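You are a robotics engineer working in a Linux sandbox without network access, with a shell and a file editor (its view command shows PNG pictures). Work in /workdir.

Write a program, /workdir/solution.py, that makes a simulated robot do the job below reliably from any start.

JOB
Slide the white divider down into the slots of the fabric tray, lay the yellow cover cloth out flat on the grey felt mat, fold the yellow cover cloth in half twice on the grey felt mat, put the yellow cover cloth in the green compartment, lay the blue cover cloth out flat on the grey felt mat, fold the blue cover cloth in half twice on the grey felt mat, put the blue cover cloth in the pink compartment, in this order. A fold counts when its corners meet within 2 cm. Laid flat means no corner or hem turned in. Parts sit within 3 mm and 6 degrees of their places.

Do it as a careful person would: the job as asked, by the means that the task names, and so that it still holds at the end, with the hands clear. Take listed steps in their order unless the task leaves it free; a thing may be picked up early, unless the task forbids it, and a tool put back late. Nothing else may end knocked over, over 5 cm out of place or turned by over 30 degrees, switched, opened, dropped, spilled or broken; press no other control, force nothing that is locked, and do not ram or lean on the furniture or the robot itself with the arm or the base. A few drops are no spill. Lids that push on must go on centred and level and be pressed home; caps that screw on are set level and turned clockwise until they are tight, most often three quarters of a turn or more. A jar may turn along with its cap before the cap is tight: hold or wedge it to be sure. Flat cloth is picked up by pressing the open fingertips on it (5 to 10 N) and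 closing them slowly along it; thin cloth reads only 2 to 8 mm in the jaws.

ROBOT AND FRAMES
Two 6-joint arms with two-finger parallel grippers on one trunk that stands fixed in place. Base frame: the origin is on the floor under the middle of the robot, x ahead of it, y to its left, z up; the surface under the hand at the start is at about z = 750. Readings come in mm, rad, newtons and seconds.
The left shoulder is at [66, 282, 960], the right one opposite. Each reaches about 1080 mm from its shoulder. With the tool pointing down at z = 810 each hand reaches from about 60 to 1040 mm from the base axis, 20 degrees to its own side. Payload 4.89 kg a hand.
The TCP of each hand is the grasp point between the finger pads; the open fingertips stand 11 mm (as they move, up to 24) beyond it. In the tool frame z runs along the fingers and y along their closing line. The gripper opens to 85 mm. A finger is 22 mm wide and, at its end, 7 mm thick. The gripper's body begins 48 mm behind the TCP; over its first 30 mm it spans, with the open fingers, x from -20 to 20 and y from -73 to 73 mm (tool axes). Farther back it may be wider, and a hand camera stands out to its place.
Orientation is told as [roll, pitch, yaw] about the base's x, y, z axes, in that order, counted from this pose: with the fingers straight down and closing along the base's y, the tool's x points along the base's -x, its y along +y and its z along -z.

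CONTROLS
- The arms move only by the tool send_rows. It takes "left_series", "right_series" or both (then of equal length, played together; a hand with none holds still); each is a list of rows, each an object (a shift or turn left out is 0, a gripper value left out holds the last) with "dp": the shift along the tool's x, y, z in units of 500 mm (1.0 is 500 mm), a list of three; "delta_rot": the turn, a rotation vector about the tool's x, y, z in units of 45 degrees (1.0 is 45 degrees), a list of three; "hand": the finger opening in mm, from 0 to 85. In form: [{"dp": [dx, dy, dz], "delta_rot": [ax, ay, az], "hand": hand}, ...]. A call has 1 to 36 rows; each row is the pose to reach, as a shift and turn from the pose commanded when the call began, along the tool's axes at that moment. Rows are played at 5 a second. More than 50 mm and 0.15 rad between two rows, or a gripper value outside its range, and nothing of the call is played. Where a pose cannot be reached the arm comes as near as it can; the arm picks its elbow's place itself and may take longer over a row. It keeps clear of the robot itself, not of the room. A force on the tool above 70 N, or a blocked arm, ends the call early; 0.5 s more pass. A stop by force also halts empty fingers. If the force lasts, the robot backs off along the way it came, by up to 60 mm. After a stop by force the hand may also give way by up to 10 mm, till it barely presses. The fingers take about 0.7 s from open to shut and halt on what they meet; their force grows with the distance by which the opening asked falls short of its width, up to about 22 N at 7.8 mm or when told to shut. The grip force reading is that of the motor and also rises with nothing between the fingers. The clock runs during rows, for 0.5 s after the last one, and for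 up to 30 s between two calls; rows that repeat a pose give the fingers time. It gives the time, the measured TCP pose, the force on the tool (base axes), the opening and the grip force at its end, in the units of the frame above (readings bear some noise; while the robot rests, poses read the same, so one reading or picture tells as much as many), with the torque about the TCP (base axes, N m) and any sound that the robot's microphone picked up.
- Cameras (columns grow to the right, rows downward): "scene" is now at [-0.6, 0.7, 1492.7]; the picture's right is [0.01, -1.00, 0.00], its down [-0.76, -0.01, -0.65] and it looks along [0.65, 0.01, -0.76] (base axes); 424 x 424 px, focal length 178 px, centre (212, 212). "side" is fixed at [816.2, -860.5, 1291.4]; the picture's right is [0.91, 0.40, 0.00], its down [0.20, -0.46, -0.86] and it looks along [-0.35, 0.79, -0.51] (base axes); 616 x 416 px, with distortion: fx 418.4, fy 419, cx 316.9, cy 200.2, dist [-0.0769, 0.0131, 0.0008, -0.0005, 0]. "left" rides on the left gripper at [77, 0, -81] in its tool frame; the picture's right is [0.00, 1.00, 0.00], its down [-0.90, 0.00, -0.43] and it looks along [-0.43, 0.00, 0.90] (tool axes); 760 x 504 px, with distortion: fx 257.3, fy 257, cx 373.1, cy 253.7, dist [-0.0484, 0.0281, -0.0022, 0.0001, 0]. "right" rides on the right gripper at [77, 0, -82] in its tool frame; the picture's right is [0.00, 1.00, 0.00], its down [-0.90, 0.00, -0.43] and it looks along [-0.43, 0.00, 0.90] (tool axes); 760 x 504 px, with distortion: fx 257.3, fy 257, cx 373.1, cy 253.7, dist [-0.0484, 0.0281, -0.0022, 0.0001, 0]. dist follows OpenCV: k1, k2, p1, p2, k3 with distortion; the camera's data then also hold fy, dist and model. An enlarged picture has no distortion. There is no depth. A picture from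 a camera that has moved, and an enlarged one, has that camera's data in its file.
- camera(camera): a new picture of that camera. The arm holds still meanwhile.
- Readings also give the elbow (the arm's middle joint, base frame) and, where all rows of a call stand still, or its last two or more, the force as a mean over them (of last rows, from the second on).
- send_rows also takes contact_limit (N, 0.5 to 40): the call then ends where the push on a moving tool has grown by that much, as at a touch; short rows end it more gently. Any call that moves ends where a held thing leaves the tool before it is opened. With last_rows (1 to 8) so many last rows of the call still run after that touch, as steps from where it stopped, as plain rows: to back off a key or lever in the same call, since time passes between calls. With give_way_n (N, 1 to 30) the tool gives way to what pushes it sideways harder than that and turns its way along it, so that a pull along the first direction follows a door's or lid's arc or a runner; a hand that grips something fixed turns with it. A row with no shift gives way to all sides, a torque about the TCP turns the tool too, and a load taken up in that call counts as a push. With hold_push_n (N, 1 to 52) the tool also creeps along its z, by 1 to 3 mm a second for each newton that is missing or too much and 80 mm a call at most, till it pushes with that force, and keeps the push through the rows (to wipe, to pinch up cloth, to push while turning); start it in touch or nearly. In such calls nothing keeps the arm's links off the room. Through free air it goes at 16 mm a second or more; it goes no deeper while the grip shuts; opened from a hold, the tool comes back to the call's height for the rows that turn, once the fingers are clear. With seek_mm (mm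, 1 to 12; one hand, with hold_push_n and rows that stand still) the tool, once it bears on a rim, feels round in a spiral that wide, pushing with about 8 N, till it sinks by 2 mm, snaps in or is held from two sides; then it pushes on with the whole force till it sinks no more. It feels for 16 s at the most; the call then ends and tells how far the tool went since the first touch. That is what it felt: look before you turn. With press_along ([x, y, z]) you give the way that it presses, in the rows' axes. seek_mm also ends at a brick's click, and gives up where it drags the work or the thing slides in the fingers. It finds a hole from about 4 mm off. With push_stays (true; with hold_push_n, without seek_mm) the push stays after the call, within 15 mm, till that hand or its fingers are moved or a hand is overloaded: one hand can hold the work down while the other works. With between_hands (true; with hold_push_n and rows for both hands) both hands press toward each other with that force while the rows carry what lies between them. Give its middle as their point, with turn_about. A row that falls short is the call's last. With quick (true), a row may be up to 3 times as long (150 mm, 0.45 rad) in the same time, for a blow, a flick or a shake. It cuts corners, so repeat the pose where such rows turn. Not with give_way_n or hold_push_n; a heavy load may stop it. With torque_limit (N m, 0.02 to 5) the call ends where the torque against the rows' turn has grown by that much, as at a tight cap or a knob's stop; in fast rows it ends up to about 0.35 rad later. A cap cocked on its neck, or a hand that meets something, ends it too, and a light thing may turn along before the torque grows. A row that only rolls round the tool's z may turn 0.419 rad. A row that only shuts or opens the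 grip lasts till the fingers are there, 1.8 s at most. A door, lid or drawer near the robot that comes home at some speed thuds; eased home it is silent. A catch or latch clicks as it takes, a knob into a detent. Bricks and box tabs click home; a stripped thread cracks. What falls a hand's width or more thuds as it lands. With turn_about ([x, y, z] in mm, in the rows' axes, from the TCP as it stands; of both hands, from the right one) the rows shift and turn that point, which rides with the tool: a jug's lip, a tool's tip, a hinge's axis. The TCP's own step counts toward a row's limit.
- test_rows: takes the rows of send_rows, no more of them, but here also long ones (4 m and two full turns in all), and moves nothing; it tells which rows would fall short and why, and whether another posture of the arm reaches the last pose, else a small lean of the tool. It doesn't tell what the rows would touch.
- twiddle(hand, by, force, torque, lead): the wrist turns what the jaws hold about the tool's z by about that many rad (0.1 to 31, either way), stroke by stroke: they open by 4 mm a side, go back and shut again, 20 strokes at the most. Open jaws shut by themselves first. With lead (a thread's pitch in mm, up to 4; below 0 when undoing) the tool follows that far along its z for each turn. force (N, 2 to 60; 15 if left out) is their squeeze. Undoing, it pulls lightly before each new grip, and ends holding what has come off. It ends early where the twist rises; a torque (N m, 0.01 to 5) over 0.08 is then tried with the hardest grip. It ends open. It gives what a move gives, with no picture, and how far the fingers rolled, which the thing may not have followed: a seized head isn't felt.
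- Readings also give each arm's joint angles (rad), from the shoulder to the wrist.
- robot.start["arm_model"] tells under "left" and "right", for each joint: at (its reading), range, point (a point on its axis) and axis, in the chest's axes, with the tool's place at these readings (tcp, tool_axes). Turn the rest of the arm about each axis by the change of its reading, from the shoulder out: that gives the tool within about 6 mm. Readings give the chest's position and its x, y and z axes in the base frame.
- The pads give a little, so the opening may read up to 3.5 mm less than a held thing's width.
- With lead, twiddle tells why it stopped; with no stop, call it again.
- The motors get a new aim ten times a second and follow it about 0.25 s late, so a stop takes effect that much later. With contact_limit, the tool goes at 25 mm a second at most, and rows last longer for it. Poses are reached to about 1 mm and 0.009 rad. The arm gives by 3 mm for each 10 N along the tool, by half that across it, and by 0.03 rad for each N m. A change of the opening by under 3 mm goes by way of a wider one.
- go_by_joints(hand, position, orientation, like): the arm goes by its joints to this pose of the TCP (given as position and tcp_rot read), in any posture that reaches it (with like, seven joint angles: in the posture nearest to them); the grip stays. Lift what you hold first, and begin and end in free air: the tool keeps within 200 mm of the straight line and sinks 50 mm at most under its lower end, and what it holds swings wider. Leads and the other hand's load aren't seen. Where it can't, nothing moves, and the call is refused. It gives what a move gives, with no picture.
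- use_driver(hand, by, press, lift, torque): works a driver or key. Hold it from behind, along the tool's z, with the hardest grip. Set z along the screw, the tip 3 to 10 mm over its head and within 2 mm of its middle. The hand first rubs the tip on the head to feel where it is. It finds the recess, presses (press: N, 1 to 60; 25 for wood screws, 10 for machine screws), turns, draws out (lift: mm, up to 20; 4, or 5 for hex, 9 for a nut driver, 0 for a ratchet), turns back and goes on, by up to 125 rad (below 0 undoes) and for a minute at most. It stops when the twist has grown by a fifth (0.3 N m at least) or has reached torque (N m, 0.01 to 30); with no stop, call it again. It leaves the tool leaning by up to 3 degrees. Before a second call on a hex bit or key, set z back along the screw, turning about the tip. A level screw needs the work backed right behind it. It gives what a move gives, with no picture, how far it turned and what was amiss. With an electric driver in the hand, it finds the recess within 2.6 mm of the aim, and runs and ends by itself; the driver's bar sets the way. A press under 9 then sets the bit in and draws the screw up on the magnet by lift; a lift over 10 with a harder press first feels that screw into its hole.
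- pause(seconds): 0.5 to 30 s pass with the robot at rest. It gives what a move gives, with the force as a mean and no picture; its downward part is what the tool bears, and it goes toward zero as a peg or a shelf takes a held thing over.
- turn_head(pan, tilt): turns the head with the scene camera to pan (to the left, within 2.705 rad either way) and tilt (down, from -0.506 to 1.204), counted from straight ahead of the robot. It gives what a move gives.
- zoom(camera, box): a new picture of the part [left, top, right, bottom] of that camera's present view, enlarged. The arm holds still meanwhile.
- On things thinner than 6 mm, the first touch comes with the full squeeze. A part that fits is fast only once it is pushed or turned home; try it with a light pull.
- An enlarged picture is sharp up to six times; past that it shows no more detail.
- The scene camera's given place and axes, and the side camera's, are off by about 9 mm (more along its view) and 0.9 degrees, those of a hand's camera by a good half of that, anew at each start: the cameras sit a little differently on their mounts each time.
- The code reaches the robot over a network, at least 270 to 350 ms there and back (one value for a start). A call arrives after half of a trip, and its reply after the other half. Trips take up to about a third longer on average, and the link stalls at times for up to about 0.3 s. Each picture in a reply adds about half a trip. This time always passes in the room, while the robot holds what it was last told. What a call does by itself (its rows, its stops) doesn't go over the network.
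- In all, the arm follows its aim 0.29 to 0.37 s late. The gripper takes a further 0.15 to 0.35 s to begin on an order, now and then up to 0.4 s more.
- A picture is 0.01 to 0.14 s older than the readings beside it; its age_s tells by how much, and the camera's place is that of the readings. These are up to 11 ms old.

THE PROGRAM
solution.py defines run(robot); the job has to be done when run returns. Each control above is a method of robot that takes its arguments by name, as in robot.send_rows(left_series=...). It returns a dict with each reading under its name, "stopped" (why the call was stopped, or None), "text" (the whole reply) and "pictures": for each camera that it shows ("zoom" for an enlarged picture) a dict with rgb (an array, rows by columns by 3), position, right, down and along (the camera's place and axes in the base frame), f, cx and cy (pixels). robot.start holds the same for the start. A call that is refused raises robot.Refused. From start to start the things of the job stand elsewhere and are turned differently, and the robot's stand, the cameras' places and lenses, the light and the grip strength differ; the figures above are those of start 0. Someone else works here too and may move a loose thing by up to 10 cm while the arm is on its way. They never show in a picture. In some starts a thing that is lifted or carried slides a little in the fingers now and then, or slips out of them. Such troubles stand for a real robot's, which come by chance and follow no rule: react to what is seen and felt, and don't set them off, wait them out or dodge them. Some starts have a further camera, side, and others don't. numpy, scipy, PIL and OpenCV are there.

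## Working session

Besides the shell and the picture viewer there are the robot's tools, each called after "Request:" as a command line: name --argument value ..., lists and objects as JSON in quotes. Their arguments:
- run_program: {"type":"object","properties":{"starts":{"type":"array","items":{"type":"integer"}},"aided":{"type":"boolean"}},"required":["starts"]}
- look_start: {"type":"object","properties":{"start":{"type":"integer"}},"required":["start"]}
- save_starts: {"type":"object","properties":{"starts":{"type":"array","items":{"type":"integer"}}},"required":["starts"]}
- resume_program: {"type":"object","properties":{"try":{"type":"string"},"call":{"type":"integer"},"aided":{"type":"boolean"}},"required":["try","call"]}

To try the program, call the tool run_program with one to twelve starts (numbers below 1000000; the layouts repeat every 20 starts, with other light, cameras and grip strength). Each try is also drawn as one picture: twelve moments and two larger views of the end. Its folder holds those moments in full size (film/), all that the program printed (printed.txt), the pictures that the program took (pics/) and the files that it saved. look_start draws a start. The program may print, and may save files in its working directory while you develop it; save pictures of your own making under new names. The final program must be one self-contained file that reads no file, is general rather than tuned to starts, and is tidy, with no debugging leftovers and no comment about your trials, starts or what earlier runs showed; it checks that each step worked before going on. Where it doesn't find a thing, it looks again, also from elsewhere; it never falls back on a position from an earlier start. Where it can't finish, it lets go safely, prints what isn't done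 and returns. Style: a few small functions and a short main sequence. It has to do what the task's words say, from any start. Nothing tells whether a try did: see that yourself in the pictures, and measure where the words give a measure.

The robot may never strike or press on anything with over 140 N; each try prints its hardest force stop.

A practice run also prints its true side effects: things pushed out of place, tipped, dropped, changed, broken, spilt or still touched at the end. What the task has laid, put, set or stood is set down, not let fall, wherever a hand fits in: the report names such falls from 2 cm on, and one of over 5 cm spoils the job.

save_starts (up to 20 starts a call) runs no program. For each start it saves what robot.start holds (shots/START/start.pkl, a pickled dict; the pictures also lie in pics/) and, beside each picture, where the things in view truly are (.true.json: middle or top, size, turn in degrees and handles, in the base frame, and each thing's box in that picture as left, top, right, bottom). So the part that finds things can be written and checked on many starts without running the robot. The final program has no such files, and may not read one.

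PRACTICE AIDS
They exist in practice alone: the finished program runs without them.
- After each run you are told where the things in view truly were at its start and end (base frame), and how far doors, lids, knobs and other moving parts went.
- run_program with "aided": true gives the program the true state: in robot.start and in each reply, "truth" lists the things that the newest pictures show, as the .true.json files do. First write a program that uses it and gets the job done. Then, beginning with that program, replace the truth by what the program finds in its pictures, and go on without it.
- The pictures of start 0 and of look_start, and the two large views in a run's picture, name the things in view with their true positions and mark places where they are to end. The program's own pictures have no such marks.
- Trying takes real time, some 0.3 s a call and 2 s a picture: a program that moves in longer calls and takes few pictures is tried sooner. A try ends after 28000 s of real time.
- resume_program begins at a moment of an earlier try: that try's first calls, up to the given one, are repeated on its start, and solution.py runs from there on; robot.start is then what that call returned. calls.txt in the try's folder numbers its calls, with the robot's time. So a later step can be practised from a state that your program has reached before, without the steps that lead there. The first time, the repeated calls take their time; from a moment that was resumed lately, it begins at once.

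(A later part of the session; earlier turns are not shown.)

View /workdir/dev/all_right.png

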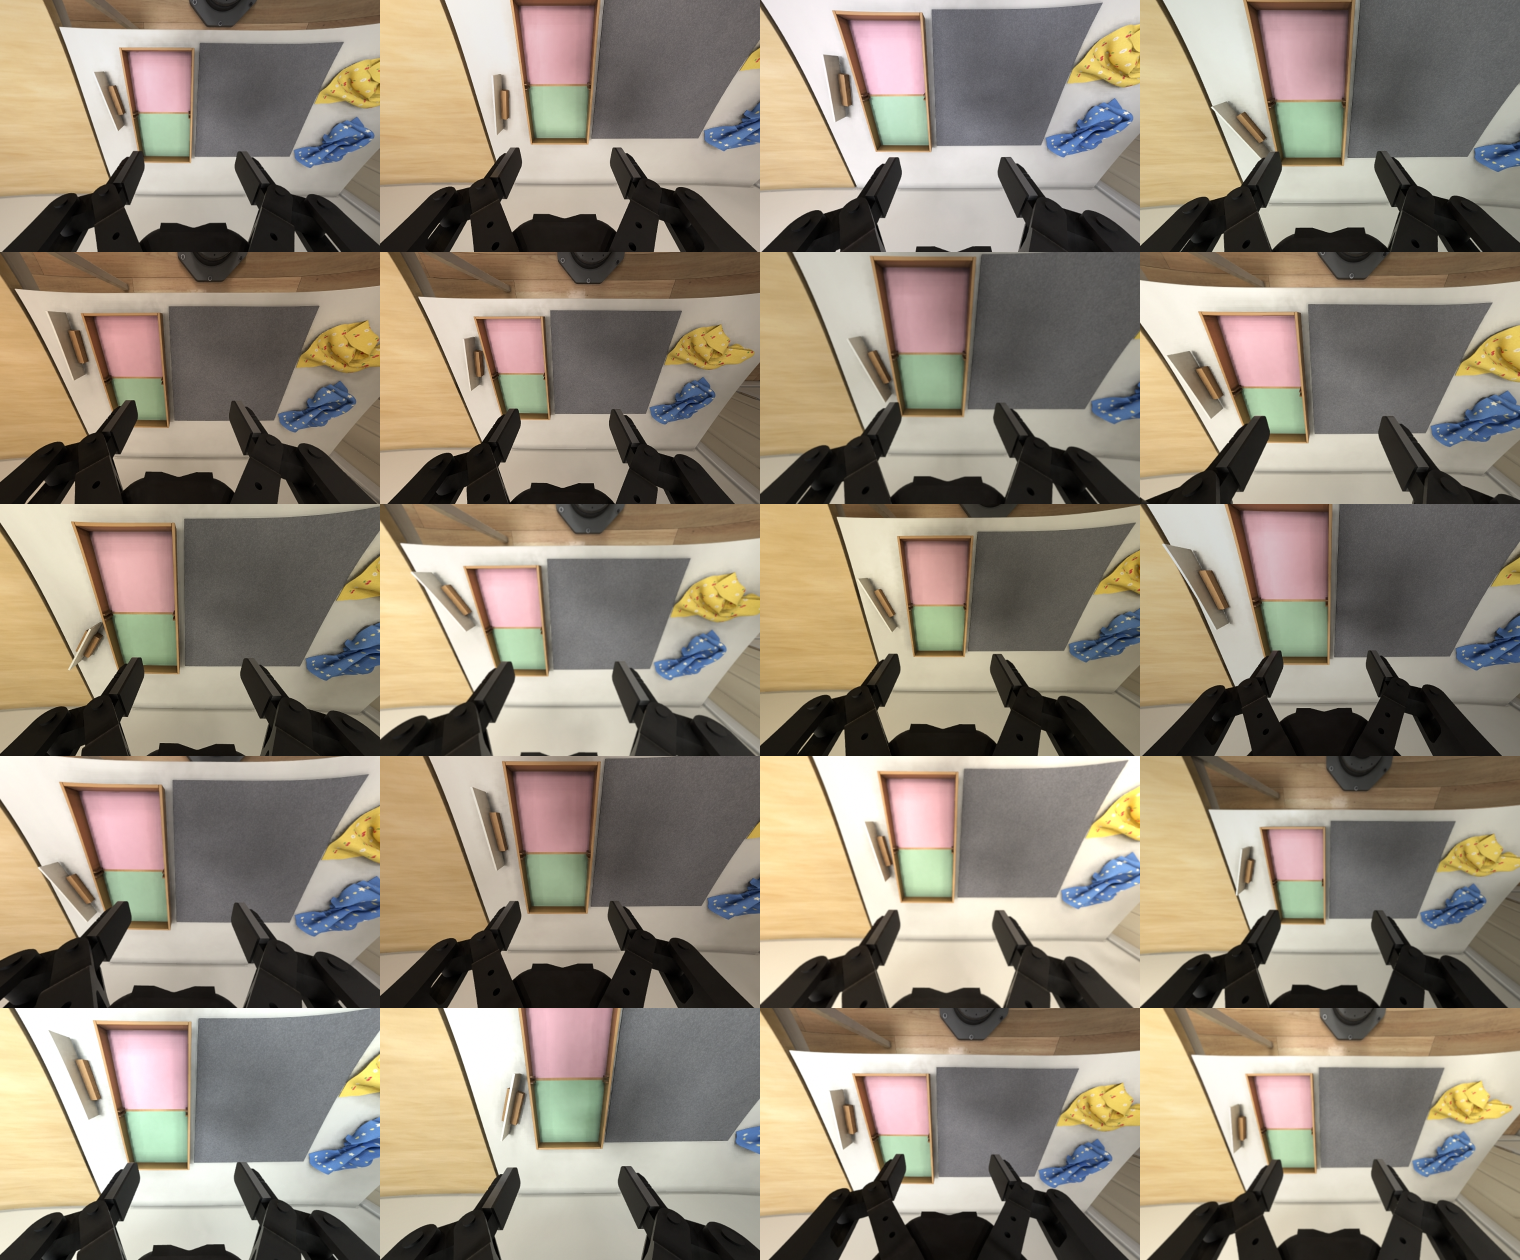

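View /workdir/dev/all_left.png

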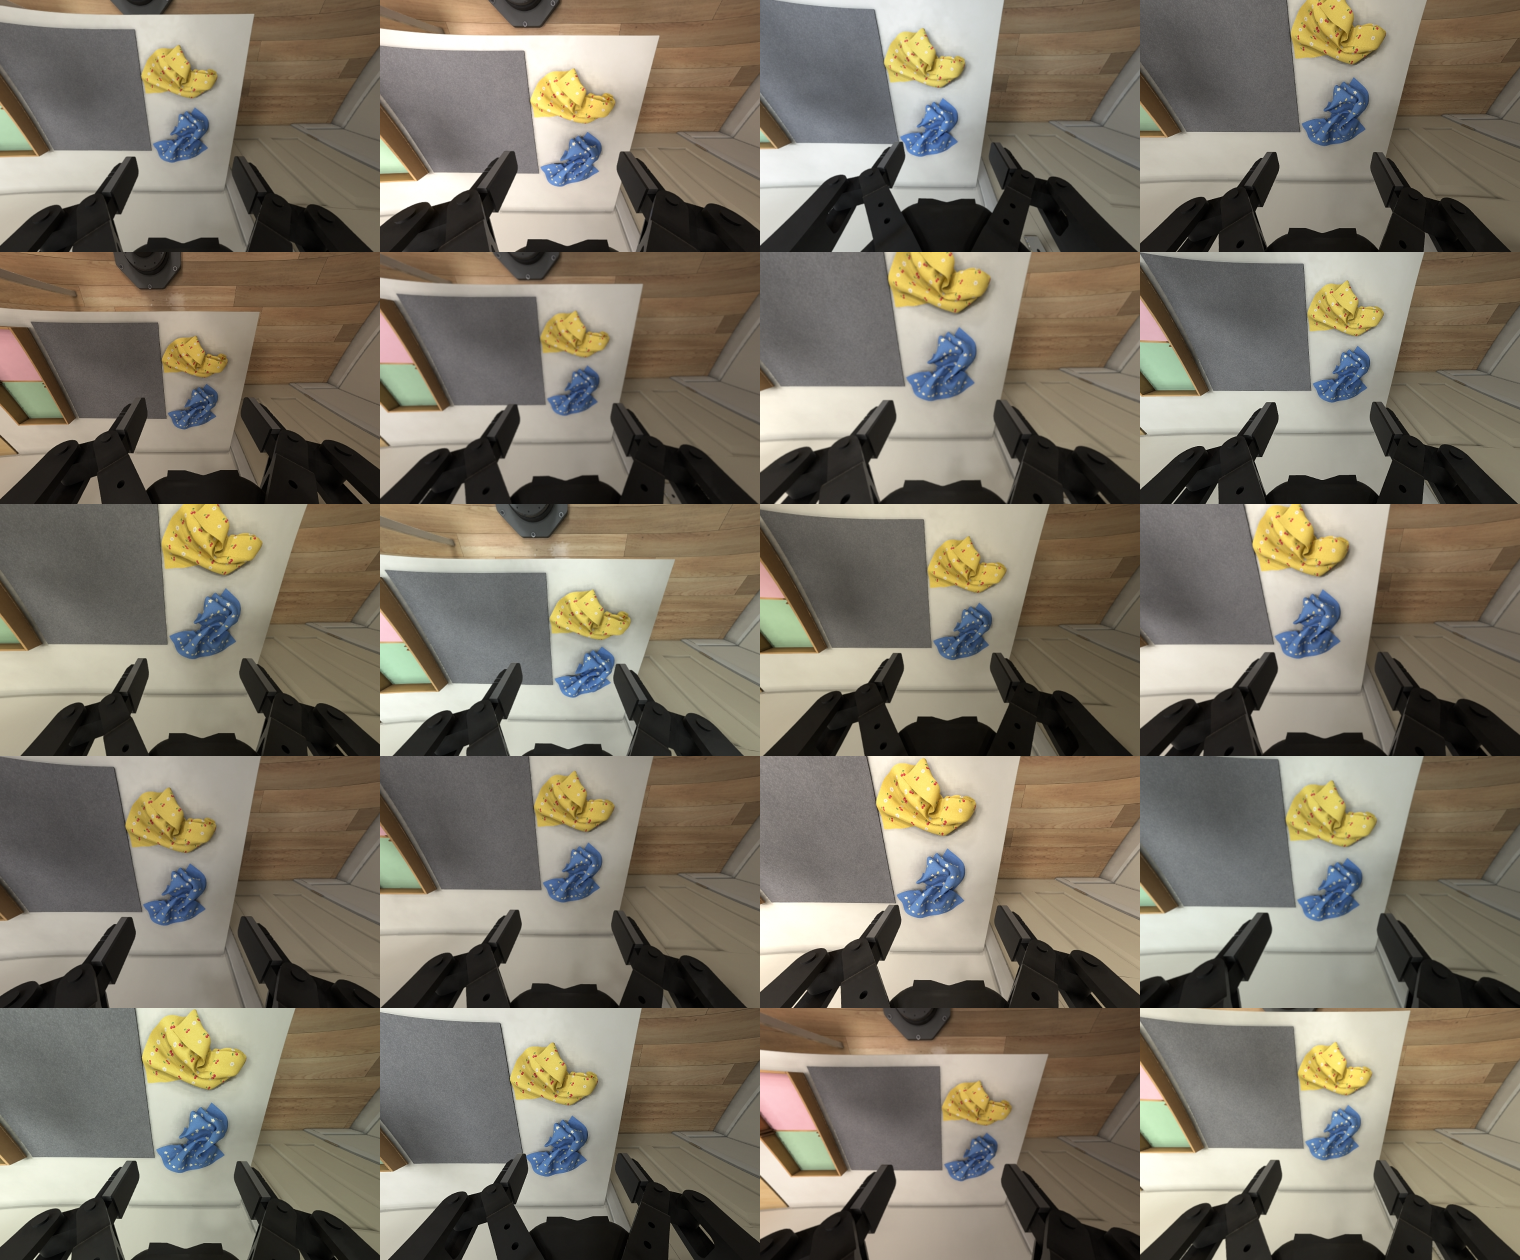

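```bash
cd /workdir && cat > dev/lib0.py <<'EOF'
import time, pickle
import cv2
import numpy as np
from scipy.spatial.transform import Rotation as Rot

DOWN = np.diag([-1.0, 1.0, -1.0])
SIDES = ("left", "right")


def vec(*v):
    return np.array(v, float)


def aim(yaw=0.0, pitch=0.0, roll=0.0):
    """Tool orientation: lean first, then turn about the vertical (degrees)."""
    return Rot.from_euler("xyz", [roll, pitch, yaw], degrees=True).as_matrix() @ DOWN


class Arms:
    def __init__(self, robot):
        self.robot = robot
        self.last = robot.start
        self.t0 = time.time()

    def pos(self, s):
        return np.array(self.last[s + "_position"], float)

    def rot(self, s):
        return Rot.from_euler("xyz", self.last[s + "_tcp_rot"]).as_matrix() @ DOWN

    def width(self, s):
        return self.last[s + "_grip_width"]

    def force(self, s):
        return np.array(self.last[s + "_contact_force"], float)

    def play(self, paths, **opts):
        """paths: side -> list of (pos, rot, hand or None), one per row."""
        n = max(len(p) for p in paths.values())
        base = {s: (self.pos(s), self.rot(s)) for s in paths}
        for i in range(0, n, 36):
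            args = {}
            for s, path in paths.items():
                p0, r0 = base[s]
                rows = []
                for k in range(i, min(i + 36, n)):
                    p, r, hand = path[min(k, len(path) - 1)]
                    row = {"dp": (r0.T @ (p - p0) / 500).tolist(),
                           "delta_rot": (Rot.from_matrix(r0.T @ r).as_rotvec() / (np.pi / 4)).tolist()}
                    if hand is not None:
                        row["hand"] = float(hand)
                    rows.append(row)
                args[s + "_series"] = rows
                base[s] = (p, r)
            self.last = self.robot.send_rows(**args, **opts)
            if self.last["stopped"]:
                break
        return self.last

    def go(self, step=45.0, turn=0.14, rows=1, hold=0, opts={}, **goals):
        """goals: side=(pos, rot, hand), any of them None."""
        full = {}
        n = rows
        for s, g in goals.items():
            g = tuple(g) + (None,) * (3 - len(g))
            p0, r0 = self.pos(s), self.rot(s)
            p = p0 if g[0] is None else np.array(g[0], float)
            r = r0 if g[1] is None else g[1]
            rv = Rot.from_matrix(r @ r0.T).as_rotvec()
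            n = max(n, int(np.ceil(np.linalg.norm(p - p0) / step)), int(np.ceil(np.linalg.norm(rv) / turn)))
            full[s] = (p0, r0, p, rv, g[2])
        paths = {}
        for s, (p0, r0, p, rv, hand) in full.items():
            ts = list(np.arange(1, n + 1) / n) + [1.0] * hold
            paths[s] = [(p0 + (p - p0) * t, Rot.from_rotvec(rv * t).as_matrix() @ r0, hand) for t in ts]
        return self.play(paths, **opts)

    def say(self, tag):
        L = self.last
        out = f"[{tag}] t={L['time']:.1f} real={time.time()-self.t0:.0f} stop={L['stopped']}"
        for s in SIDES:
            out += f"\n    {s[0]} {L[s+'_position']} {np.round(np.degrees(L[s+'_tcp_rot']),1).tolist()} F{L[s+'_contact_force']} w{L[s+'_grip_width']} g{L[s+'_grasp_force']}"
        print(out)

    def truth(self, name):
        for t in self.last.get("truth", []) or []:
            if t["name"].startswith(name):
                return t
EOF
cat > dev/exp.py <<'EOF'

def run(robot):
    a = Arms(robot)
    print(robot.start.keys(), type(robot.start.get("truth")))
    print([m for m in dir(robot) if not m.startswith('_')])
    r = a.go(right=((660, -315, 900), aim(0, 25), 85), left=((640, 307, 930), aim(0, 25), 85))
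    print(r.keys(), r["pictures"].keys()); print(r["text"])
    a.say("over")
    r = robot.camera(camera="right"); a.say("cam"); print(r.keys(), r["text"])
    r = robot.camera(camera="left")
    r = robot.zoom(camera="right", box=[200, 150, 560, 350]); a.say("zoom"); print(r["text"], {k: (v if k != 'rgb' else v.shape) for k, v in r["pictures"]["zoom"].items()})
    r = robot.zoom(camera="left", box=[230, 50, 530, 350]); a.say("zoom"); print(r["text"], {k: (v if k != 'rgb' else v.shape) for k, v in r["pictures"]["zoom"].items()})
    r = robot.zoom(camera="scene", box=[120, 160, 330, 260]); a.say("zoom"); print(r["text"], {k: (v if k != 'rgb' else v.shape) for k, v in r["pictures"]["zoom"].items()})
    r = robot.pause(seconds=5); a.last = r; a.say("pause")
    a.go(right=((660, -370, 830), aim(0, 25), 85), left=((800, 307, 880), aim(0, 25), 85))
    a.say("low")
    r = robot.camera(camera="right")
    r = robot.camera(camera="left")
    import os; print(os.getcwd(), os.listdir('.'), os.path.exists('/workdir/dev'))
EOF
cat dev/lib0.py dev/exp.py > solution.py
```

```text
(no output)
```

Request:
run_program --starts '[0]' --aided true

```text
start 0: the program ran to its end; ended at 14 s after 10 calls; force stops 0; side effects: none; picture: runs/002_start0/film.png
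truly, at the start (base frame, mm): white divider middle [593.0, -469.0, 779.0], turned 9.0 degrees; yellow cover cloth middle [556.0, 307.0, 767.0], its own corners [[517.0, 301.0, 752.0], [540.0, 397.0, 751.0], [505.0, 247.0, 774.0], [600.0, 181.0, 751.0]], 27% lying open; grey felt mat top [625.0, -15.0, 754.0], turned -90.0 degrees; green compartment top [723.0, -315.0, 757.0], turned -90.0 degrees; blue cover cloth middle [750.0, 308.0, 766.0], its own corners [[645.0, 335.0, 751.0], [712.0, 268.0, 751.0], [785.0, 182.0, 751.0], [804.0, 389.0, 751.0]], 35% lying open; pink compartment top [544.0, -315.0, 757.0], turned -90.0 degrees; fabric tray middle [633.0, -315.0, 770.0], turned -90.0 degrees; slotted stand middle [593.0, -469.0, 760.0], turned -81.0 degrees; light switch rocker middle [1036.0, 200.0, 1143.0], turned to 7.0 degrees (shut -7.0, open 7.0)
truly, at the end (base frame, mm): white divider middle [593.0, -469.0, 779.0], turned 9.0 degrees; yellow cover cloth middle [556.0, 307.0, 767.0], its own corners [[517.0, 301.0, 752.0], [540.0, 397.0, 751.0], [505.0, 247.0, 774.0], [600.0, 181.0, 751.0]], 27% lying open; grey felt mat top [625.0, -15.0, 754.0], turned -90.0 degrees; green compartment top [723.0, -315.0, 757.0], turned -90.0 degrees; blue cover cloth middle [750.0, 308.0, 766.0], its own corners [[645.0, 335.0, 751.0], [712.0, 268.0, 751.0], [785.0, 182.0, 751.0], [804.0, 389.0, 751.0]], 35% lying open; pink compartment top [544.0, -315.0, 757.0], turned -90.0 degrees; fabric tray middle [633.0, -315.0, 770.0], turned -90.0 degrees; slotted stand middle [593.0, -469.0, 760.0], turned -81.0 degrees; light switch rocker middle [1036.0, 200.0, 1143.0], turned to 7.0 degrees (shut -7.0, open 7.0)
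truly, parts that move: light switch rocker turns from -7 (shut) to 7 (open) degrees: 7 at the start, 7 to 7 on the way, 7 at the end
[2.967, -2.967]
chest position: [0.1, -0.1, 960.0]
chest axes: [[1.0, 0.0, -0.0002], [0.0, 1.0, 0.0], [0.0002, 0.0, 1.0]]
head pan, tilt: [0.009, 0.869]
[over] t=1.9 real=2 stop=None
    l [640.6, 307.9, 929.9] [-0.1, 25.1, 0.0] F[-0.6, -0.3, -0.5] w85.0 g0.1
    r [660.3, -314.1, 897.9] [0.0, 25.0, 0.1] F[0.1, -0.6, 0.0] w84.9 g0.1
[cam] t=1.9 real=4 stop=None
    l [640.6, 307.9, 929.9] [-0.1, 25.1, 0.0] F[-0.6, -0.3, -0.5] w85.0 g0.1
    r [660.3, -314.1, 897.9] [0.0, 25.0, 0.1] F[0.1, -0.6, 0.0] w84.9 g0.1
dict_keys(['stopped', 'text', 'taken', 'truth', 'pictures']) taken
[zoom] t=1.9 real=7 stop=None
    l [640.6, 307.9, 929.9] [-0.1, 25.1, 0.0] F[-0.6, -0.3, -0.5] w85.0 g0.1
    r [660.3, -314.1, 897.9] [0.0, 25.0, 0.1] F[0.1, -0.6, 0.0] w84.9 g0.1
2.07 times; it has an f, cx and cy of its own {'position': array([ 625.1, -313.9, 1003.8]), 'right': array([9.e-04, 1.e+00, 5.e-04]), 'down': array([ 1.0e+00, -9.0e-04,  9.8e-03]), 'along': array([ 9.8e-03,  5.0e-04, -1.0e+00]), 'f': 531.6, 'cx': 365.3, 'cy': 258.8, 'age_s': 0.051, 'rgb': (505, 760, 3)}
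[zoom] t=1.9 real=8 stop=None
    l [640.6, 307.9, 929.9] [-0.1, 25.1, 0.0] F[-0.6, -0.3, -0.5] w85.0 g0.1
    r [660.3, -314.1, 897.9] [0.0, 25.0, 0.1] F[0.1, -0.6, 0.0] w84.9 g0.1
1.65 times; it has an f, cx and cy of its own {'position': array([ 604.8,  307.8, 1036.8]), 'right': array([ 3.0e-04,  1.0e+00, -1.6e-03]), 'down': array([ 1.0e+00, -3.0e-04,  8.9e-03]), 'along': array([ 0.0089, -0.0016, -1.    ]), 'f': 424.9, 'cx': 368.2, 'cy': 341.6, 'age_s': 0.037, 'rgb': (505, 760, 3)}
[zoom] t=1.9 real=9 stop=None
    l [640.6, 307.9, 929.9] [-0.1, 25.1, 0.0] F[-0.6, -0.3, -0.5] w85.0 g0.1
    r [660.3, -314.1, 897.9] [0.0, 25.0, 0.1] F[0.1, -0.6, 0.0] w84.9 g0.1
2.02 times; it has an f, cx and cy of its own {'position': array([-6.0000e-01,  7.0000e-01,  1.4927e+03]), 'right': array([ 0.0081, -1.    ,  0.    ]), 'down': array([-0.7637, -0.0062, -0.6456]), 'along': array([ 0.6456,  0.0053, -0.7637]), 'f': 359.2, 'cx': 185.8, 'cy': 216.0, 'age_s': 0.052, 'rgb': (424, 424, 3)}
[pause] t=10.5 real=14 stop=None
    l [640.6, 308.0, 930.1] [-0.2, 25.0, 0.0] F[0.6, 0.5, -0.7] w85.0 g0.0
    r [660.2, -313.9, 897.9] [0.0, 24.9, 0.0] F[0.8, 1.1, 0.9] w84.9 g0.0
[low] t=12.5 real=16 stop=None
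    l [799.0, 305.8, 878.9] [-0.2, 25.1, 0.0] F[0.0, 0.1, 1.0] w85.0 g0.1
    r [659.1, -371.9, 831.7] [0.0, 24.9, 0.0] F[-0.3, 0.3, -0.2] w84.9 g0.1
/workdir/runs/002_start0 ['.link', 'solution.py', 'printed.txt', 'pics'] True
```

```bash
cd /workdir; ls -la runs/002_start0 runs/002_start0/*/ ; head -c 2500 runs/002_start0/printed.txt; cat runs/002_start0/calls.txt
```

```text
runs/002_start0:
total 776
drwxr-xr-x 4 agent agent   4096 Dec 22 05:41 .
drwxr-xr-x 3 agent agent   4096 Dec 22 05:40 ..
-rw-r--r-- 1 agent agent    154 Jan  1  1970 calls.txt
drwxr-xr-x 2 agent agent   4096 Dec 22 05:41 film
-rw-r--r-- 1 agent agent 753667 Jan  1  1970 film.png
drwxr-xr-x 2 agent agent   4096 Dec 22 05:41 pics
-rw-r--r-- 1 agent agent   4184 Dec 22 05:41 printed.txt
-rw-r--r-- 1 agent agent   4597 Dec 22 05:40 solution.py

runs/002_start0/film/:
total 2072
drwxr-xr-x 2 agent agent   4096 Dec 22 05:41 .
drwxr-xr-x 4 agent agent   4096 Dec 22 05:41 ..
-rw-r--r-- 1 agent agent 188786 Jan  1  1970 00_0s.png
-rw-r--r-- 1 agent agent 188786 Jan  1  1970 01_0s.png
-rw-r--r-- 1 agent agent 188786 Jan  1  1970 02_0s.png
-rw-r--r-- 1 agent agent 160603 Jan  1  1970 03_10s.png
-rw-r--r-- 1 agent agent 160603 Jan  1  1970 04_10s.png
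-rw-r--r-- 1 agent agent 160603 Jan  1  1970 05_10s.png
-rw-r--r-- 1 agent agent 160603 Jan  1  1970 06_10s.png
-rw-r--r-- 1 agent agent 160603 Jan  1  1970 07_10s.png
-rw-r--r-- 1 agent agent 160603 Jan  1  1970 08_10s.png
-rw-r--r-- 1 agent agent 180579 Jan  1  1970 09_14s.png
-rw-r--r-- 1 agent agent 180579 Jan  1  1970 10_14s.png
-rw-r--r-- 1 agent agent 180579 Jan  1  1970 11_14s.png

runs/002_start0/pics/:
total 4372
drwxr-xr-x 2 agent agent   4096 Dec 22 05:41 .
drwxr-xr-x 4 agent agent   4096 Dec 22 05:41 ..
-rw-r--r-- 1 agent agent    272 Jan  1  1970 000_left.json
-rw-r--r-- 1 agent agent 449262 Jan  1  1970 000_left.png
-rw-r--r-- 1 agent agent    272 Jan  1  1970 000_right.json
-rw-r--r-- 1 agent agent 467542 Jan  1  1970 000_right.png
-rw-r--r-- 1 agent agent    190 Jan  1  1970 000_scene.json
-rw-r--r-- 1 agent agent 245481 Jan  1  1970 000_scene.png
-rw-r--r-- 1 agent agent    274 Jan  1  1970 000_side.json
-rw-r--r-- 1 agent agent 344147 Jan  1  1970 000_side.png
-rw-r--r-- 1 agent agent    264 Jan  1  1970 002_right.json
-rw-r--r-- 1 agent agent 446137 Jan  1  1970 002_right.png
-rw-r--r-- 1 agent agent    268 Jan  1  1970 003_left.json
-rw-r--r-- 1 agent agent 460671 Jan  1  1970 003_left.png
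-rw-r--r-- 1 agent agent    188 Jan  1  1970 004_zoom.json
-rw-r--r-- 1 agent agent 405534 Jan  1  1970 004_zoom.png
-rw-r--r-- 1 agent agent    189 Jan  1  1970 005_zoom.json
-rw-r--r-- 1 agent agent 454908 Jan  1  1970 005_zoom.png
-rw-r--r-- 1 agent agent    190 Jan  1  1970 006_zoom.json
-rw-r--r-- 1 agent agent 247971 Jan  1  1970 006_zoom.png
-rw-r--r-- 1 agent agent    262 Jan  1  1970 010_right.json
-rw-r--r-- 1 agent agent 424114 Jan  1  1970 010_right.png
-rw-r--r-- 1 agent agent    267 Jan  1  1970 011_left.json
-rw-r--r-- 1 agent agent 451908 Jan  1  1970 011_left.png
dict_keys(['stopped', 'text', 'time', 'left_position', 'left_tcp_rot', 'left_contact_force', 'left_torque', 'left_grip_width', 'left_grasp_force', 'left_joint angles', 'left_elbow', 'right_position', 'right_tcp_rot', 'right_contact_force', 'right_torque', 'right_grip_width', 'right_grasp_force', 'right_joint angles', 'right_elbow', 'chest position', 'chest axes', 'head pan, tilt', 'truth', 'pictures', 'arm_model']) <class 'list'>
['Refused', 'start']
dict_keys(['stopped', 'text', 'time', 'left_position', 'left_tcp_rot', 'left_contact_force', 'left_torque', 'left_grip_width', 'left_grasp_force', 'left_joint angles', 'left_elbow', 'right_position', 'right_tcp_rot', 'right_contact_force', 'right_torque', 'right_grip_width', 'right_grasp_force', 'right_joint angles', 'right_elbow', "left joints allow a turn about the tool's z of", "right joints allow a turn about the tool's z of", 'chest position', 'chest axes', 'head pan, tilt', 'truth', 'pictures']) dict_keys([])
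time: 1.9
left_position: [640.6, 307.9, 929.9]
left_tcp_rot: [-0.002, 0.438, 0.0]
left_contact_force: [-0.6, -0.3, -0.5]
left_torque: [0.0, 0.04, 0.02]
left_grip_width: 85.0
left_grasp_force: 0.1
left_joint angles: [-0.033, 0.543, 0.0, 1.374, 1.478, 1.583, -0.03]
left_elbow: [281.5, 419.6, 1322.7]
right_position: [660.3, -314.1, 897.9]
right_tcp_rot: [0.0, 0.436, 0.002]
right_contact_force: [0.1, -0.6, 0.0]
right_torque: [0.05, 0.06, 0.0]
right_grip_width: 84.9
right_grasp_force: 0.1
right_joint angles: [-0.04, 0.611, 0.0, 1.347, 1.524, 1.588, -0.037]
right_elbow: [304.1, -422.3, 1308.4]
left joints allow a turn about the tool's z of: [2.967, -2.967]
right joints allow a turn about the tool's z of: [2.967, -2.967]
chest position: [0.1, -0.1, 960.0]
chest axes: [[1.0, 0.0, -0.0002], [0.0, 1.0, 0.0], [0.0002, 0.0, 1.0]]
head pan, tilt: [0.009, 0.869]
[over] t=1.9 real=2 stop=None
    l [640.6, 307.9, 929.9] [-0.1, 25.1, 0.0] F[-0.6, -0.3, -0.5] w85.0 g0.1
    r [660.3, -314.1, 897.9] [0.0, 25.0, 0.1] F[0.1, -0.6, 0.0] w84.9 g0.1
[cam] t=1.9 real=4 stop=None
    l [640.6, 307.9, 929.9] [-0.1, 25.1, 0.0] F[-0.6, -0.3, -0.5] w85.0 g0.1
    r [660.3, -314.1, 897.9] [0.0, 25.0, 0.1] F[0.1, -0.6, 0.0] w84.9 g0.1
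dict_keys(['stopped', 'text', 'taken', 'truth', 'pictures']) taken
[zoom] t=1.9 real=7 stop=None
    l [640.6, 307.9, 929.9] [-0.1, 25.1, 0.0] F[-0.6, -0.3, -0.5] w85.0 g0.1
    r [660.3, -314.1, 897.9] [0.0, 25.0, 0.1] F[0.1, -0.6, 0.0] w84.9 g0.1
2.07 times; it has an f, cx and cy of its own {'pos1 1.9 s send_rows
2 2.3 s camera
3 2.9 s camera
4 3.4 s zoom
5 3.9 s zoom
6 4.5 s zoom
7 10.5 s pause
8 12.5 s send_rows
9 12.8 s camera
10 13.4 s camera
```

View /workdir/runs/002_start0/film.png

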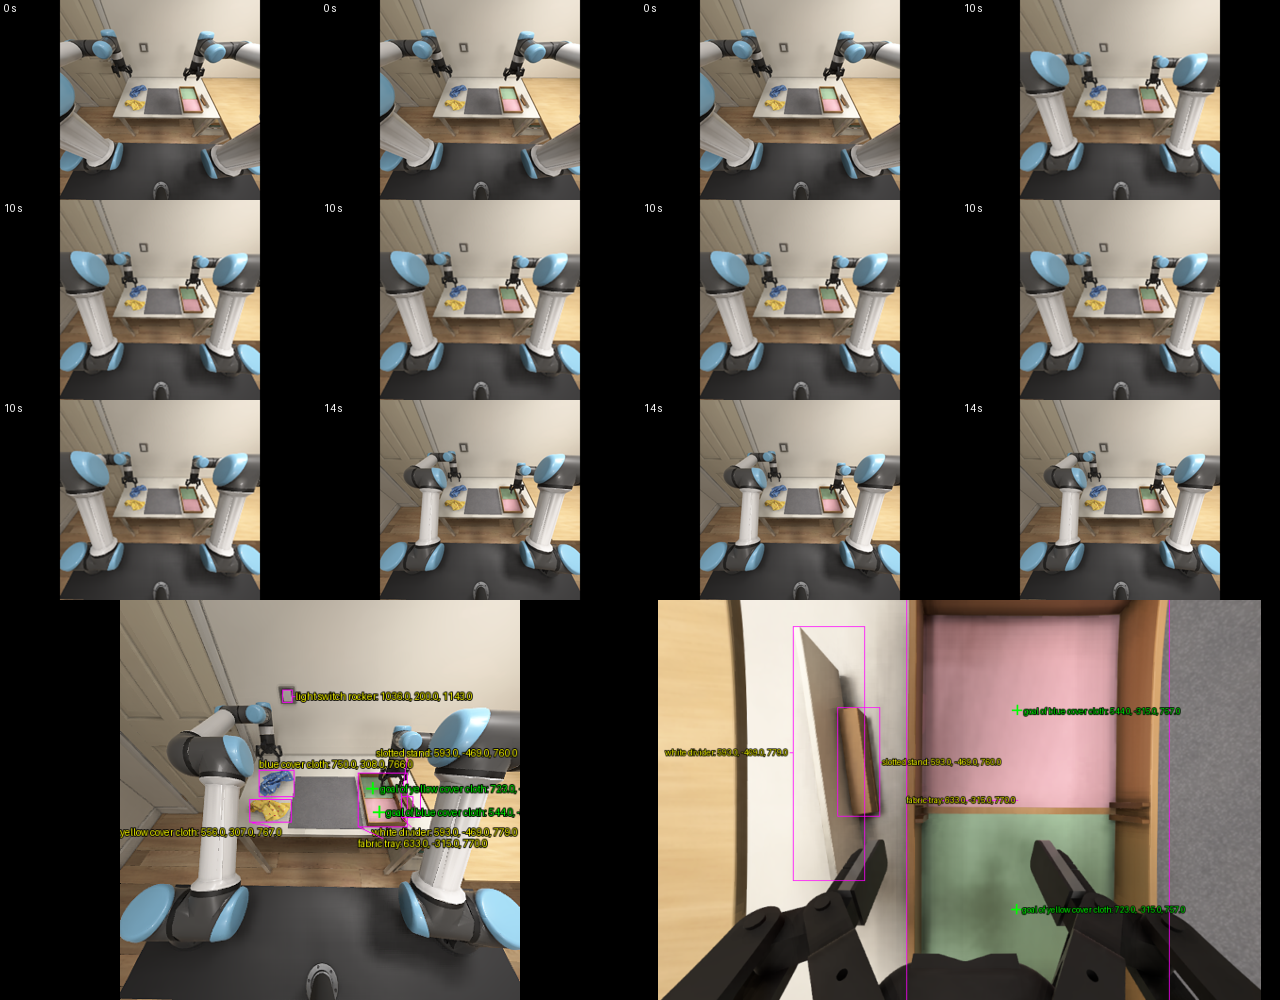

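View /workdir/runs/002_start0/pics/004_zoom.png

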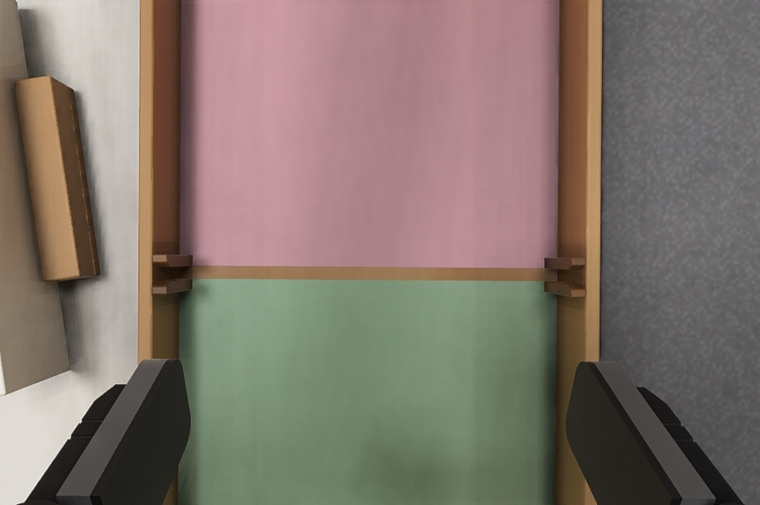

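View /workdir/runs/002_start0/pics/005_zoom.png

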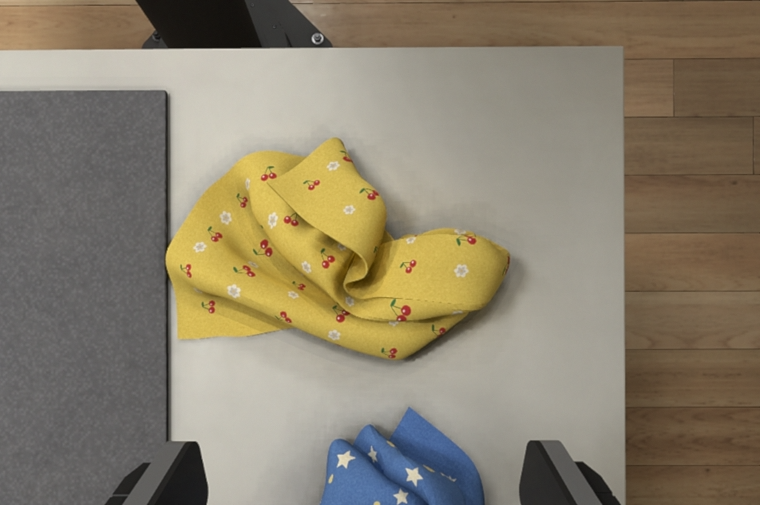

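View /workdir/runs/002_start0/pics/011_left.png

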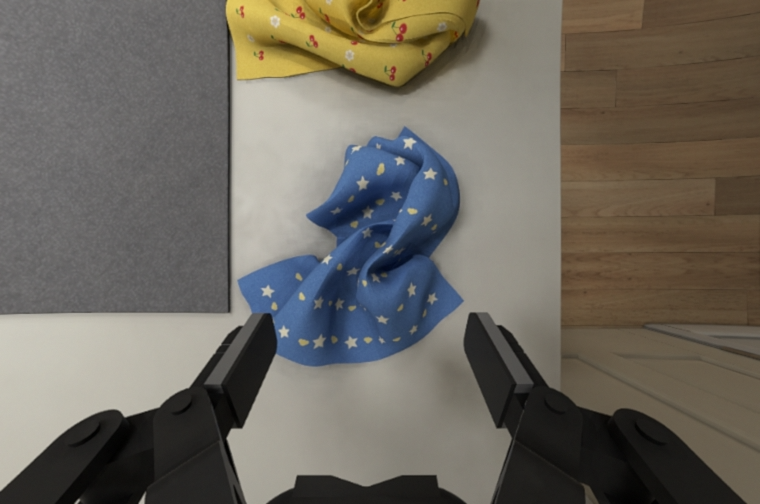

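```bash
cd /workdir && cat > dev/exp.py <<'EOF'

def corners(a, r, name):
    for t in r.get("truth") or []:
        if t["name"].startswith(name):
            print("   TRUTH", name, t["own_corners"], t["lies_open"], "top", t["top_z"], "c", t["centre"])


def run(robot):
    a = Arms(robot)
    a.go(right=((600, -60, 800), aim(0), 85), left=((585, 196, 860), aim(45), 30))
    for w in (85, 60, 40, 25, 10, 0):
        a.go(right=((600, -60, 786), aim(0), w), hold=3)
        a.go(right=((600, -60, 755), aim(0)), step=3, opts=dict(contact_limit=3))
        a.say(f"touch {w}")
        a.last = robot.pause(seconds=1); a.say("  rest")
        if w == 0: print(a.last["text"])
    a.go(right=((600, -250, 950), aim(0), 85))
    a.go(left=((588, 193, 790), aim(45), 30))
    a.go(left=((588, 193, 770), aim(45), 30), step=4, opts=dict(contact_limit=4))
    a.say("down")
    robot.camera(camera="left")
    p, r = a.pos("left"), a.rot("left")
    a.play({"left": [(p, r, w) for w in (30, 30, 30, 25, 20, 15, 10, 5, 0, 0, 0)]}, hold_push_n=7)
    a.say("pinch"); print(a.last["text"])
    corners(a, robot.camera(camera="left"), "yellow")
    a.go(left=((588, 193, 900), None), step=25)
    a.say("lift")
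    corners(a, robot.camera(camera="left"), "yellow")
    a.go(left=((600, 50, 1230), None), right=((600, -300, 1000), aim(90, -60)), step=30)
    a.say("hang")
    corners(a, robot.camera(camera="right"), "yellow")
    corners(a, robot.zoom(camera="scene", box=[130, 60, 290, 220]), "yellow")
    a.last = robot.pause(seconds=2)
    corners(a, robot.camera(camera="side"), "yellow")
    a.say("end")
EOF
cat dev/lib0.py dev/exp.py > solution.py
```

```text
(no output)
```

Request:
run_program --starts '[0]' --aided true

```text
start 0: the program ran to its end; ended at 59 s after 32 calls; force stops 0; side effects: none; picture: runs/003_start0/film.png
truly, at the start (base frame, mm): white divider middle [593.0, -469.0, 779.0], turned 9.0 degrees; yellow cover cloth middle [556.0, 307.0, 767.0], its own corners [[517.0, 301.0, 752.0], [540.0, 397.0, 751.0], [505.0, 247.0, 774.0], [600.0, 181.0, 751.0]], 27% lying open; grey felt mat top [625.0, -15.0, 754.0], turned -90.0 degrees; green compartment top [723.0, -315.0, 757.0], turned -90.0 degrees; blue cover cloth middle [750.0, 308.0, 766.0], its own corners [[645.0, 335.0, 751.0], [712.0, 268.0, 751.0], [785.0, 182.0, 751.0], [804.0, 389.0, 751.0]], 35% lying open; pink compartment top [544.0, -315.0, 757.0], turned -90.0 degrees; fabric tray middle [633.0, -315.0, 770.0], turned -90.0 degrees; slotted stand middle [593.0, -469.0, 760.0], turned -81.0 degrees; light switch rocker middle [1036.0, 200.0, 1143.0], turned to 7.0 degrees (shut -7.0, open 7.0)
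truly, at the end (base frame, mm): white divider middle [593.0, -469.0, 779.0], turned 9.0 degrees; yellow cover cloth middle [556.0, 306.0, 767.0], its own corners [[517.0, 301.0, 752.0], [540.0, 397.0, 751.0], [505.0, 246.0, 773.0], [603.0, 182.0, 751.0]], 28% lying open; grey felt mat top [625.0, -15.0, 754.0], turned -90.0 degrees; green compartment top [723.0, -315.0, 757.0], turned -90.0 degrees; blue cover cloth middle [750.0, 308.0, 766.0], its own corners [[645.0, 335.0, 751.0], [712.0, 268.0, 751.0], [785.0, 182.0, 751.0], [804.0, 389.0, 751.0]], 35% lying open; pink compartment top [544.0, -315.0, 757.0], turned -90.0 degrees; fabric tray middle [633.0, -315.0, 770.0], turned -90.0 degrees; slotted stand middle [593.0, -469.0, 760.0], turned -81.0 degrees
truly, parts that move: light switch rocker turns from -7 (shut) to 7 (open) degrees: 7 at the start, 7 to 7 on the way, 7 at the end
87.7, 193.2, 777.5] [-0.2, -0.2, 45.3] F[-0.1, -0.4, 1.1] w29.4 g0.1
    r [598.8, -250.4, 948.7] [0.2, -0.2, 0.1] F[0.8, 0.4, -0.4] w85.2 g0.1
[pinch] t=47.7 real=55 stop=None
    l [587.7, 192.8, 775.3] [-0.3, 0.0, 45.4] F[-1.3, 0.6, 5.6] w0.1 g18.1
    r [598.7, -250.4, 948.7] [0.2, -0.2, 0.1] F[-0.1, 0.3, 0.9] w85.2 g0.0
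time: 47.7
left_position: [587.7, 192.8, 775.3]
left_tcp_rot: [-0.005, 0.0, 0.792]
left_contact_force: [-1.3, 0.6, 5.6]
left_mean force: [-0.01, -0.56, 5.98]
left_torque: [0.02, 0.01, 0.01]
left_grip_width: 0.1
left_grasp_force: 18.1
left_joint angles: [0.169, 0.534, 0.0, 1.944, 2.482, 1.567, 0.962]
left_elbow: [269.9, 377.4, 1324.5]
right_position: [598.7, -250.4, 948.7]
right_tcp_rot: [0.004, -0.004, 0.002]
right_contact_force: [-0.1, 0.3, 0.9]
right_mean force: [0.07, -0.02, 0.13]
right_torque: [-0.03, -0.02, 0.01]
right_grip_width: 85.2
right_grasp_force: 0.0
right_joint angles: [0.065, 0.239, 0.0, 1.815, 2.058, 1.567, 0.063]
right_elbow: [160.8, -408.4, 1373.7]
left joints allow a turn about the tool's z of: [4.014, -2.094]
chest position: [-0.2, -0.1, 960.0]
chest axes: [[1.0, 0.0, 0.0001], [0.0, 1.0, 0.0], [-0.0001, 0.0, 1.0]]
head pan, tilt: [0.009, 0.869]
   TRUTH yellow [[517.0, 300.0, 752.0], [540.0, 397.0, 751.0], [505.0, 246.0, 773.0], [600.0, 185.0, 751.0]] 0.28 top 800.0 c [556.0, 306.0, 767.0]
[lift] t=50.2 real=62 stop=None
    l [586.9, 192.6, 898.1] [-0.3, 0.0, 45.4] F[0.0, 0.4, 0.3] w0.1 g18.3
    r [598.8, -250.3, 948.7] [0.2, -0.2, 0.1] F[0.2, 0.9, -0.7] w85.2 g0.1
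   TRUTH yellow [[517.0, 301.0, 752.0], [540.0, 397.0, 751.0], [505.0, 246.0, 773.0], [603.0, 182.0, 751.0]] 0.28 top 800.0 c [556.0, 306.0, 767.0]
[hang] t=54.4 real=68 stop=None
    l [600.2, 51.2, 1229.8] [-0.3, 0.0, 45.4] F[0.4, 0.5, -0.8] w0.1 g17.5
    r [600.1, -300.4, 1000.2] [-0.2, -60.3, 89.9] F[-0.2, 1.2, -0.5] w85.2 g0.1
   TRUTH yellow [[517.0, 301.0, 752.0], [540.0, 397.0, 751.0], [505.0, 246.0, 773.0], [603.0, 182.0, 751.0]] 0.28 top 800.0 c [556.0, 306.0, 767.0]
   TRUTH yellow [[517.0, 301.0, 752.0], [540.0, 397.0, 751.0], [505.0, 246.0, 773.0], [603.0, 182.0, 751.0]] 0.28 top 800.0 c [556.0, 306.0, 767.0]
   TRUTH yellow [[517.0, 301.0, 752.0], [540.0, 397.0, 751.0], [505.0, 246.0, 773.0], [603.0, 182.0, 751.0]] 0.28 top 800.0 c [556.0, 306.0, 767.0]
[end] t=58.3 real=75 stop=None
    l [599.9, 50.9, 1230.1] [-0.3, 0.0, 45.4] F[-0.8, -1.1, -0.7] w0.1 g18.0
    r [600.2, -300.4, 1000.3] [-0.1, -60.3, 89.9] F[-0.1, -0.6, 0.3] w85.2 g0.0
```

```bash
cd /workdir; grep -v "^    l" runs/003_start0/printed.txt | head -40; ls runs/003_start0/pics; cat > dev/mont.py <<'EOF'
import sys, cv2, numpy as np, os
def mont(files, out, cols=3, w=506):
    ims=[]
    for f in files:
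        im=cv2.imread(f); h=int(w*504/760)
        s=min(w/im.shape[1],h/im.shape[0]); im=cv2.resize(im,None,fx=s,fy=s,interpolation=cv2.INTER_AREA)
        c=np.zeros((h,w,3),np.uint8); c[:im.shape[0],:im.shape[1]]=im[:h,:w]
        cv2.putText(c,os.path.basename(f)[:-4],(4,14),0,0.5,(0,0,255),1); ims.append(c)
    while len(ims)%cols: ims.append(np.zeros_like(ims[0]))
    cv2.imwrite(out,np.vstack([np.hstack(ims[i:i+cols]) for i in range(0,len(ims),cols)]))
if __name__=="__main__":
    mont(sys.argv[3:], 'dev/m.png', int(sys.argv[1]), int(sys.argv[2]))
EOF
python3 dev/mont.py 3 506 runs/003_start0/pics/0[1-9]*.png
```

```text
[touch 85] t=7.2 real=6 stop=stopped in row 10 (right hand): the force on the tool changed by as much as was asked; the commanded pose now lies on the row's line, as far along as the tool got
    r [600.6, -61.9, 764.7] [0.0, 0.0, 0.0] F[-0.2, -0.1, 0.1] w84.9 g0.6
[  rest] t=9.1 real=8 stop=None
    r [599.6, -61.8, 764.7] [0.0, 0.0, 0.0] F[-0.3, -0.3, -0.2] w84.9 g0.0
[touch 60] t=13.2 real=11 stop=stopped in row 7 (right hand): the force on the tool changed by as much as was asked; the commanded pose now lies on the row's line, as far along as the tool got
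    r [600.5, -59.8, 772.7] [0.0, 0.0, 0.0] F[0.1, 0.2, 1.4] w60.4 g0.1
[  rest] t=15.0 real=13 stop=None
    r [600.5, -59.8, 772.7] [0.0, 0.0, 0.0] F[-0.1, 0.4, 0.5] w60.4 g0.1
[touch 40] t=18.8 real=17 stop=stopped in row 6 (right hand): the force on the tool changed by as much as was asked; the commanded pose now lies on the row's line, as far along as the tool got
    r [600.7, -59.8, 776.4] [0.0, 0.0, 0.0] F[0.4, 0.3, 0.7] w40.1 g0.1
[  rest] t=20.7 real=19 stop=None
    r [600.7, -59.7, 776.4] [0.0, 0.0, 0.0] F[-0.6, -0.1, -0.8] w40.3 g0.1
[touch 25] t=24.5 real=22 stop=stopped in row 5 (right hand): the force on the tool changed by as much as was asked; the commanded pose now lies on the row's line, as far along as the tool got
    r [599.3, -60.1, 777.8] [0.0, 0.0, 0.0] F[0.9, 0.7, 1.1] w25.1 g0.1
[  rest] t=26.4 real=24 stop=None
    r [599.2, -60.0, 777.8] [0.0, 0.0, 0.0] F[-0.2, -0.8, 0.0] w25.1 g0.0
[touch 10] t=30.1 real=27 stop=stopped in row 5 (right hand): the force on the tool changed by as much as was asked; the commanded pose now lies on the row's line, as far along as the tool got
    r [600.7, -61.4, 778.4] [0.0, 0.0, 0.0] F[0.3, 0.2, 1.6] w9.6 g0.0
[  rest] t=31.9 real=29 stop=None
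    r [600.7, -61.4, 778.4] [0.0, 0.0, 0.0] F[-0.1, -0.1, 0.5] w9.6 g0.0
[touch 0] t=35.7 real=32 stop=stopped in row 5 (right hand): the force on the tool changed by as much as was asked; the commanded pose now lies on the row's line, as far along as the tool got
    r [600.4, -58.8, 777.9] [0.0, 0.0, 0.0] F[-0.2, -0.8, -0.5] w0.2 g17.9
[  rest] t=37.6 real=34 stop=None
    r [600.4, -58.8, 777.9] [0.0, 0.0, 0.0] F[-0.3, -0.4, 0.3] w0.2 g17.6
time: 37.6
left_position: [585.7, 197.3, 861.7]
left_tcp_rot: [0.004, 0.002, 0.782]
left_contact_force: [-0.2, 0.4, 0.4]
left_mean force: [-0.09, 0.04, 0.12]
left_torque: [0.0, 0.01, 0.01]
left_grip_width: 29.4
left_grasp_force: 0.2
left_joint angles: [0.164, 0.374, 0.0, 1.892, 2.262, 1.571, 0.946]
left_elbow: [211.6, 386.7, 1356.8]
right_position: [600.4, -58.8, 777.9]
right_tcp_rot: [0.0, 0.0, 0.0]
right_contact_force: [-0.3, -0.4, 0.3]
right_mean force: [0.22, -0.01, 0.28]
right_torque: [0.0, -0.02, -0.02]
right_grip_width: 0.2
000_left.json
000_left.png
000_right.json
000_right.png
000_scene.json
000_scene.png
000_side.json
000_side.png
030_left.json
030_left.png
033_left.json
033_left.png
035_left.json
035_left.png
038_right.json
038_right.png
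039_zoom.json
039_zoom.png
041_side.json
041_side.png
```

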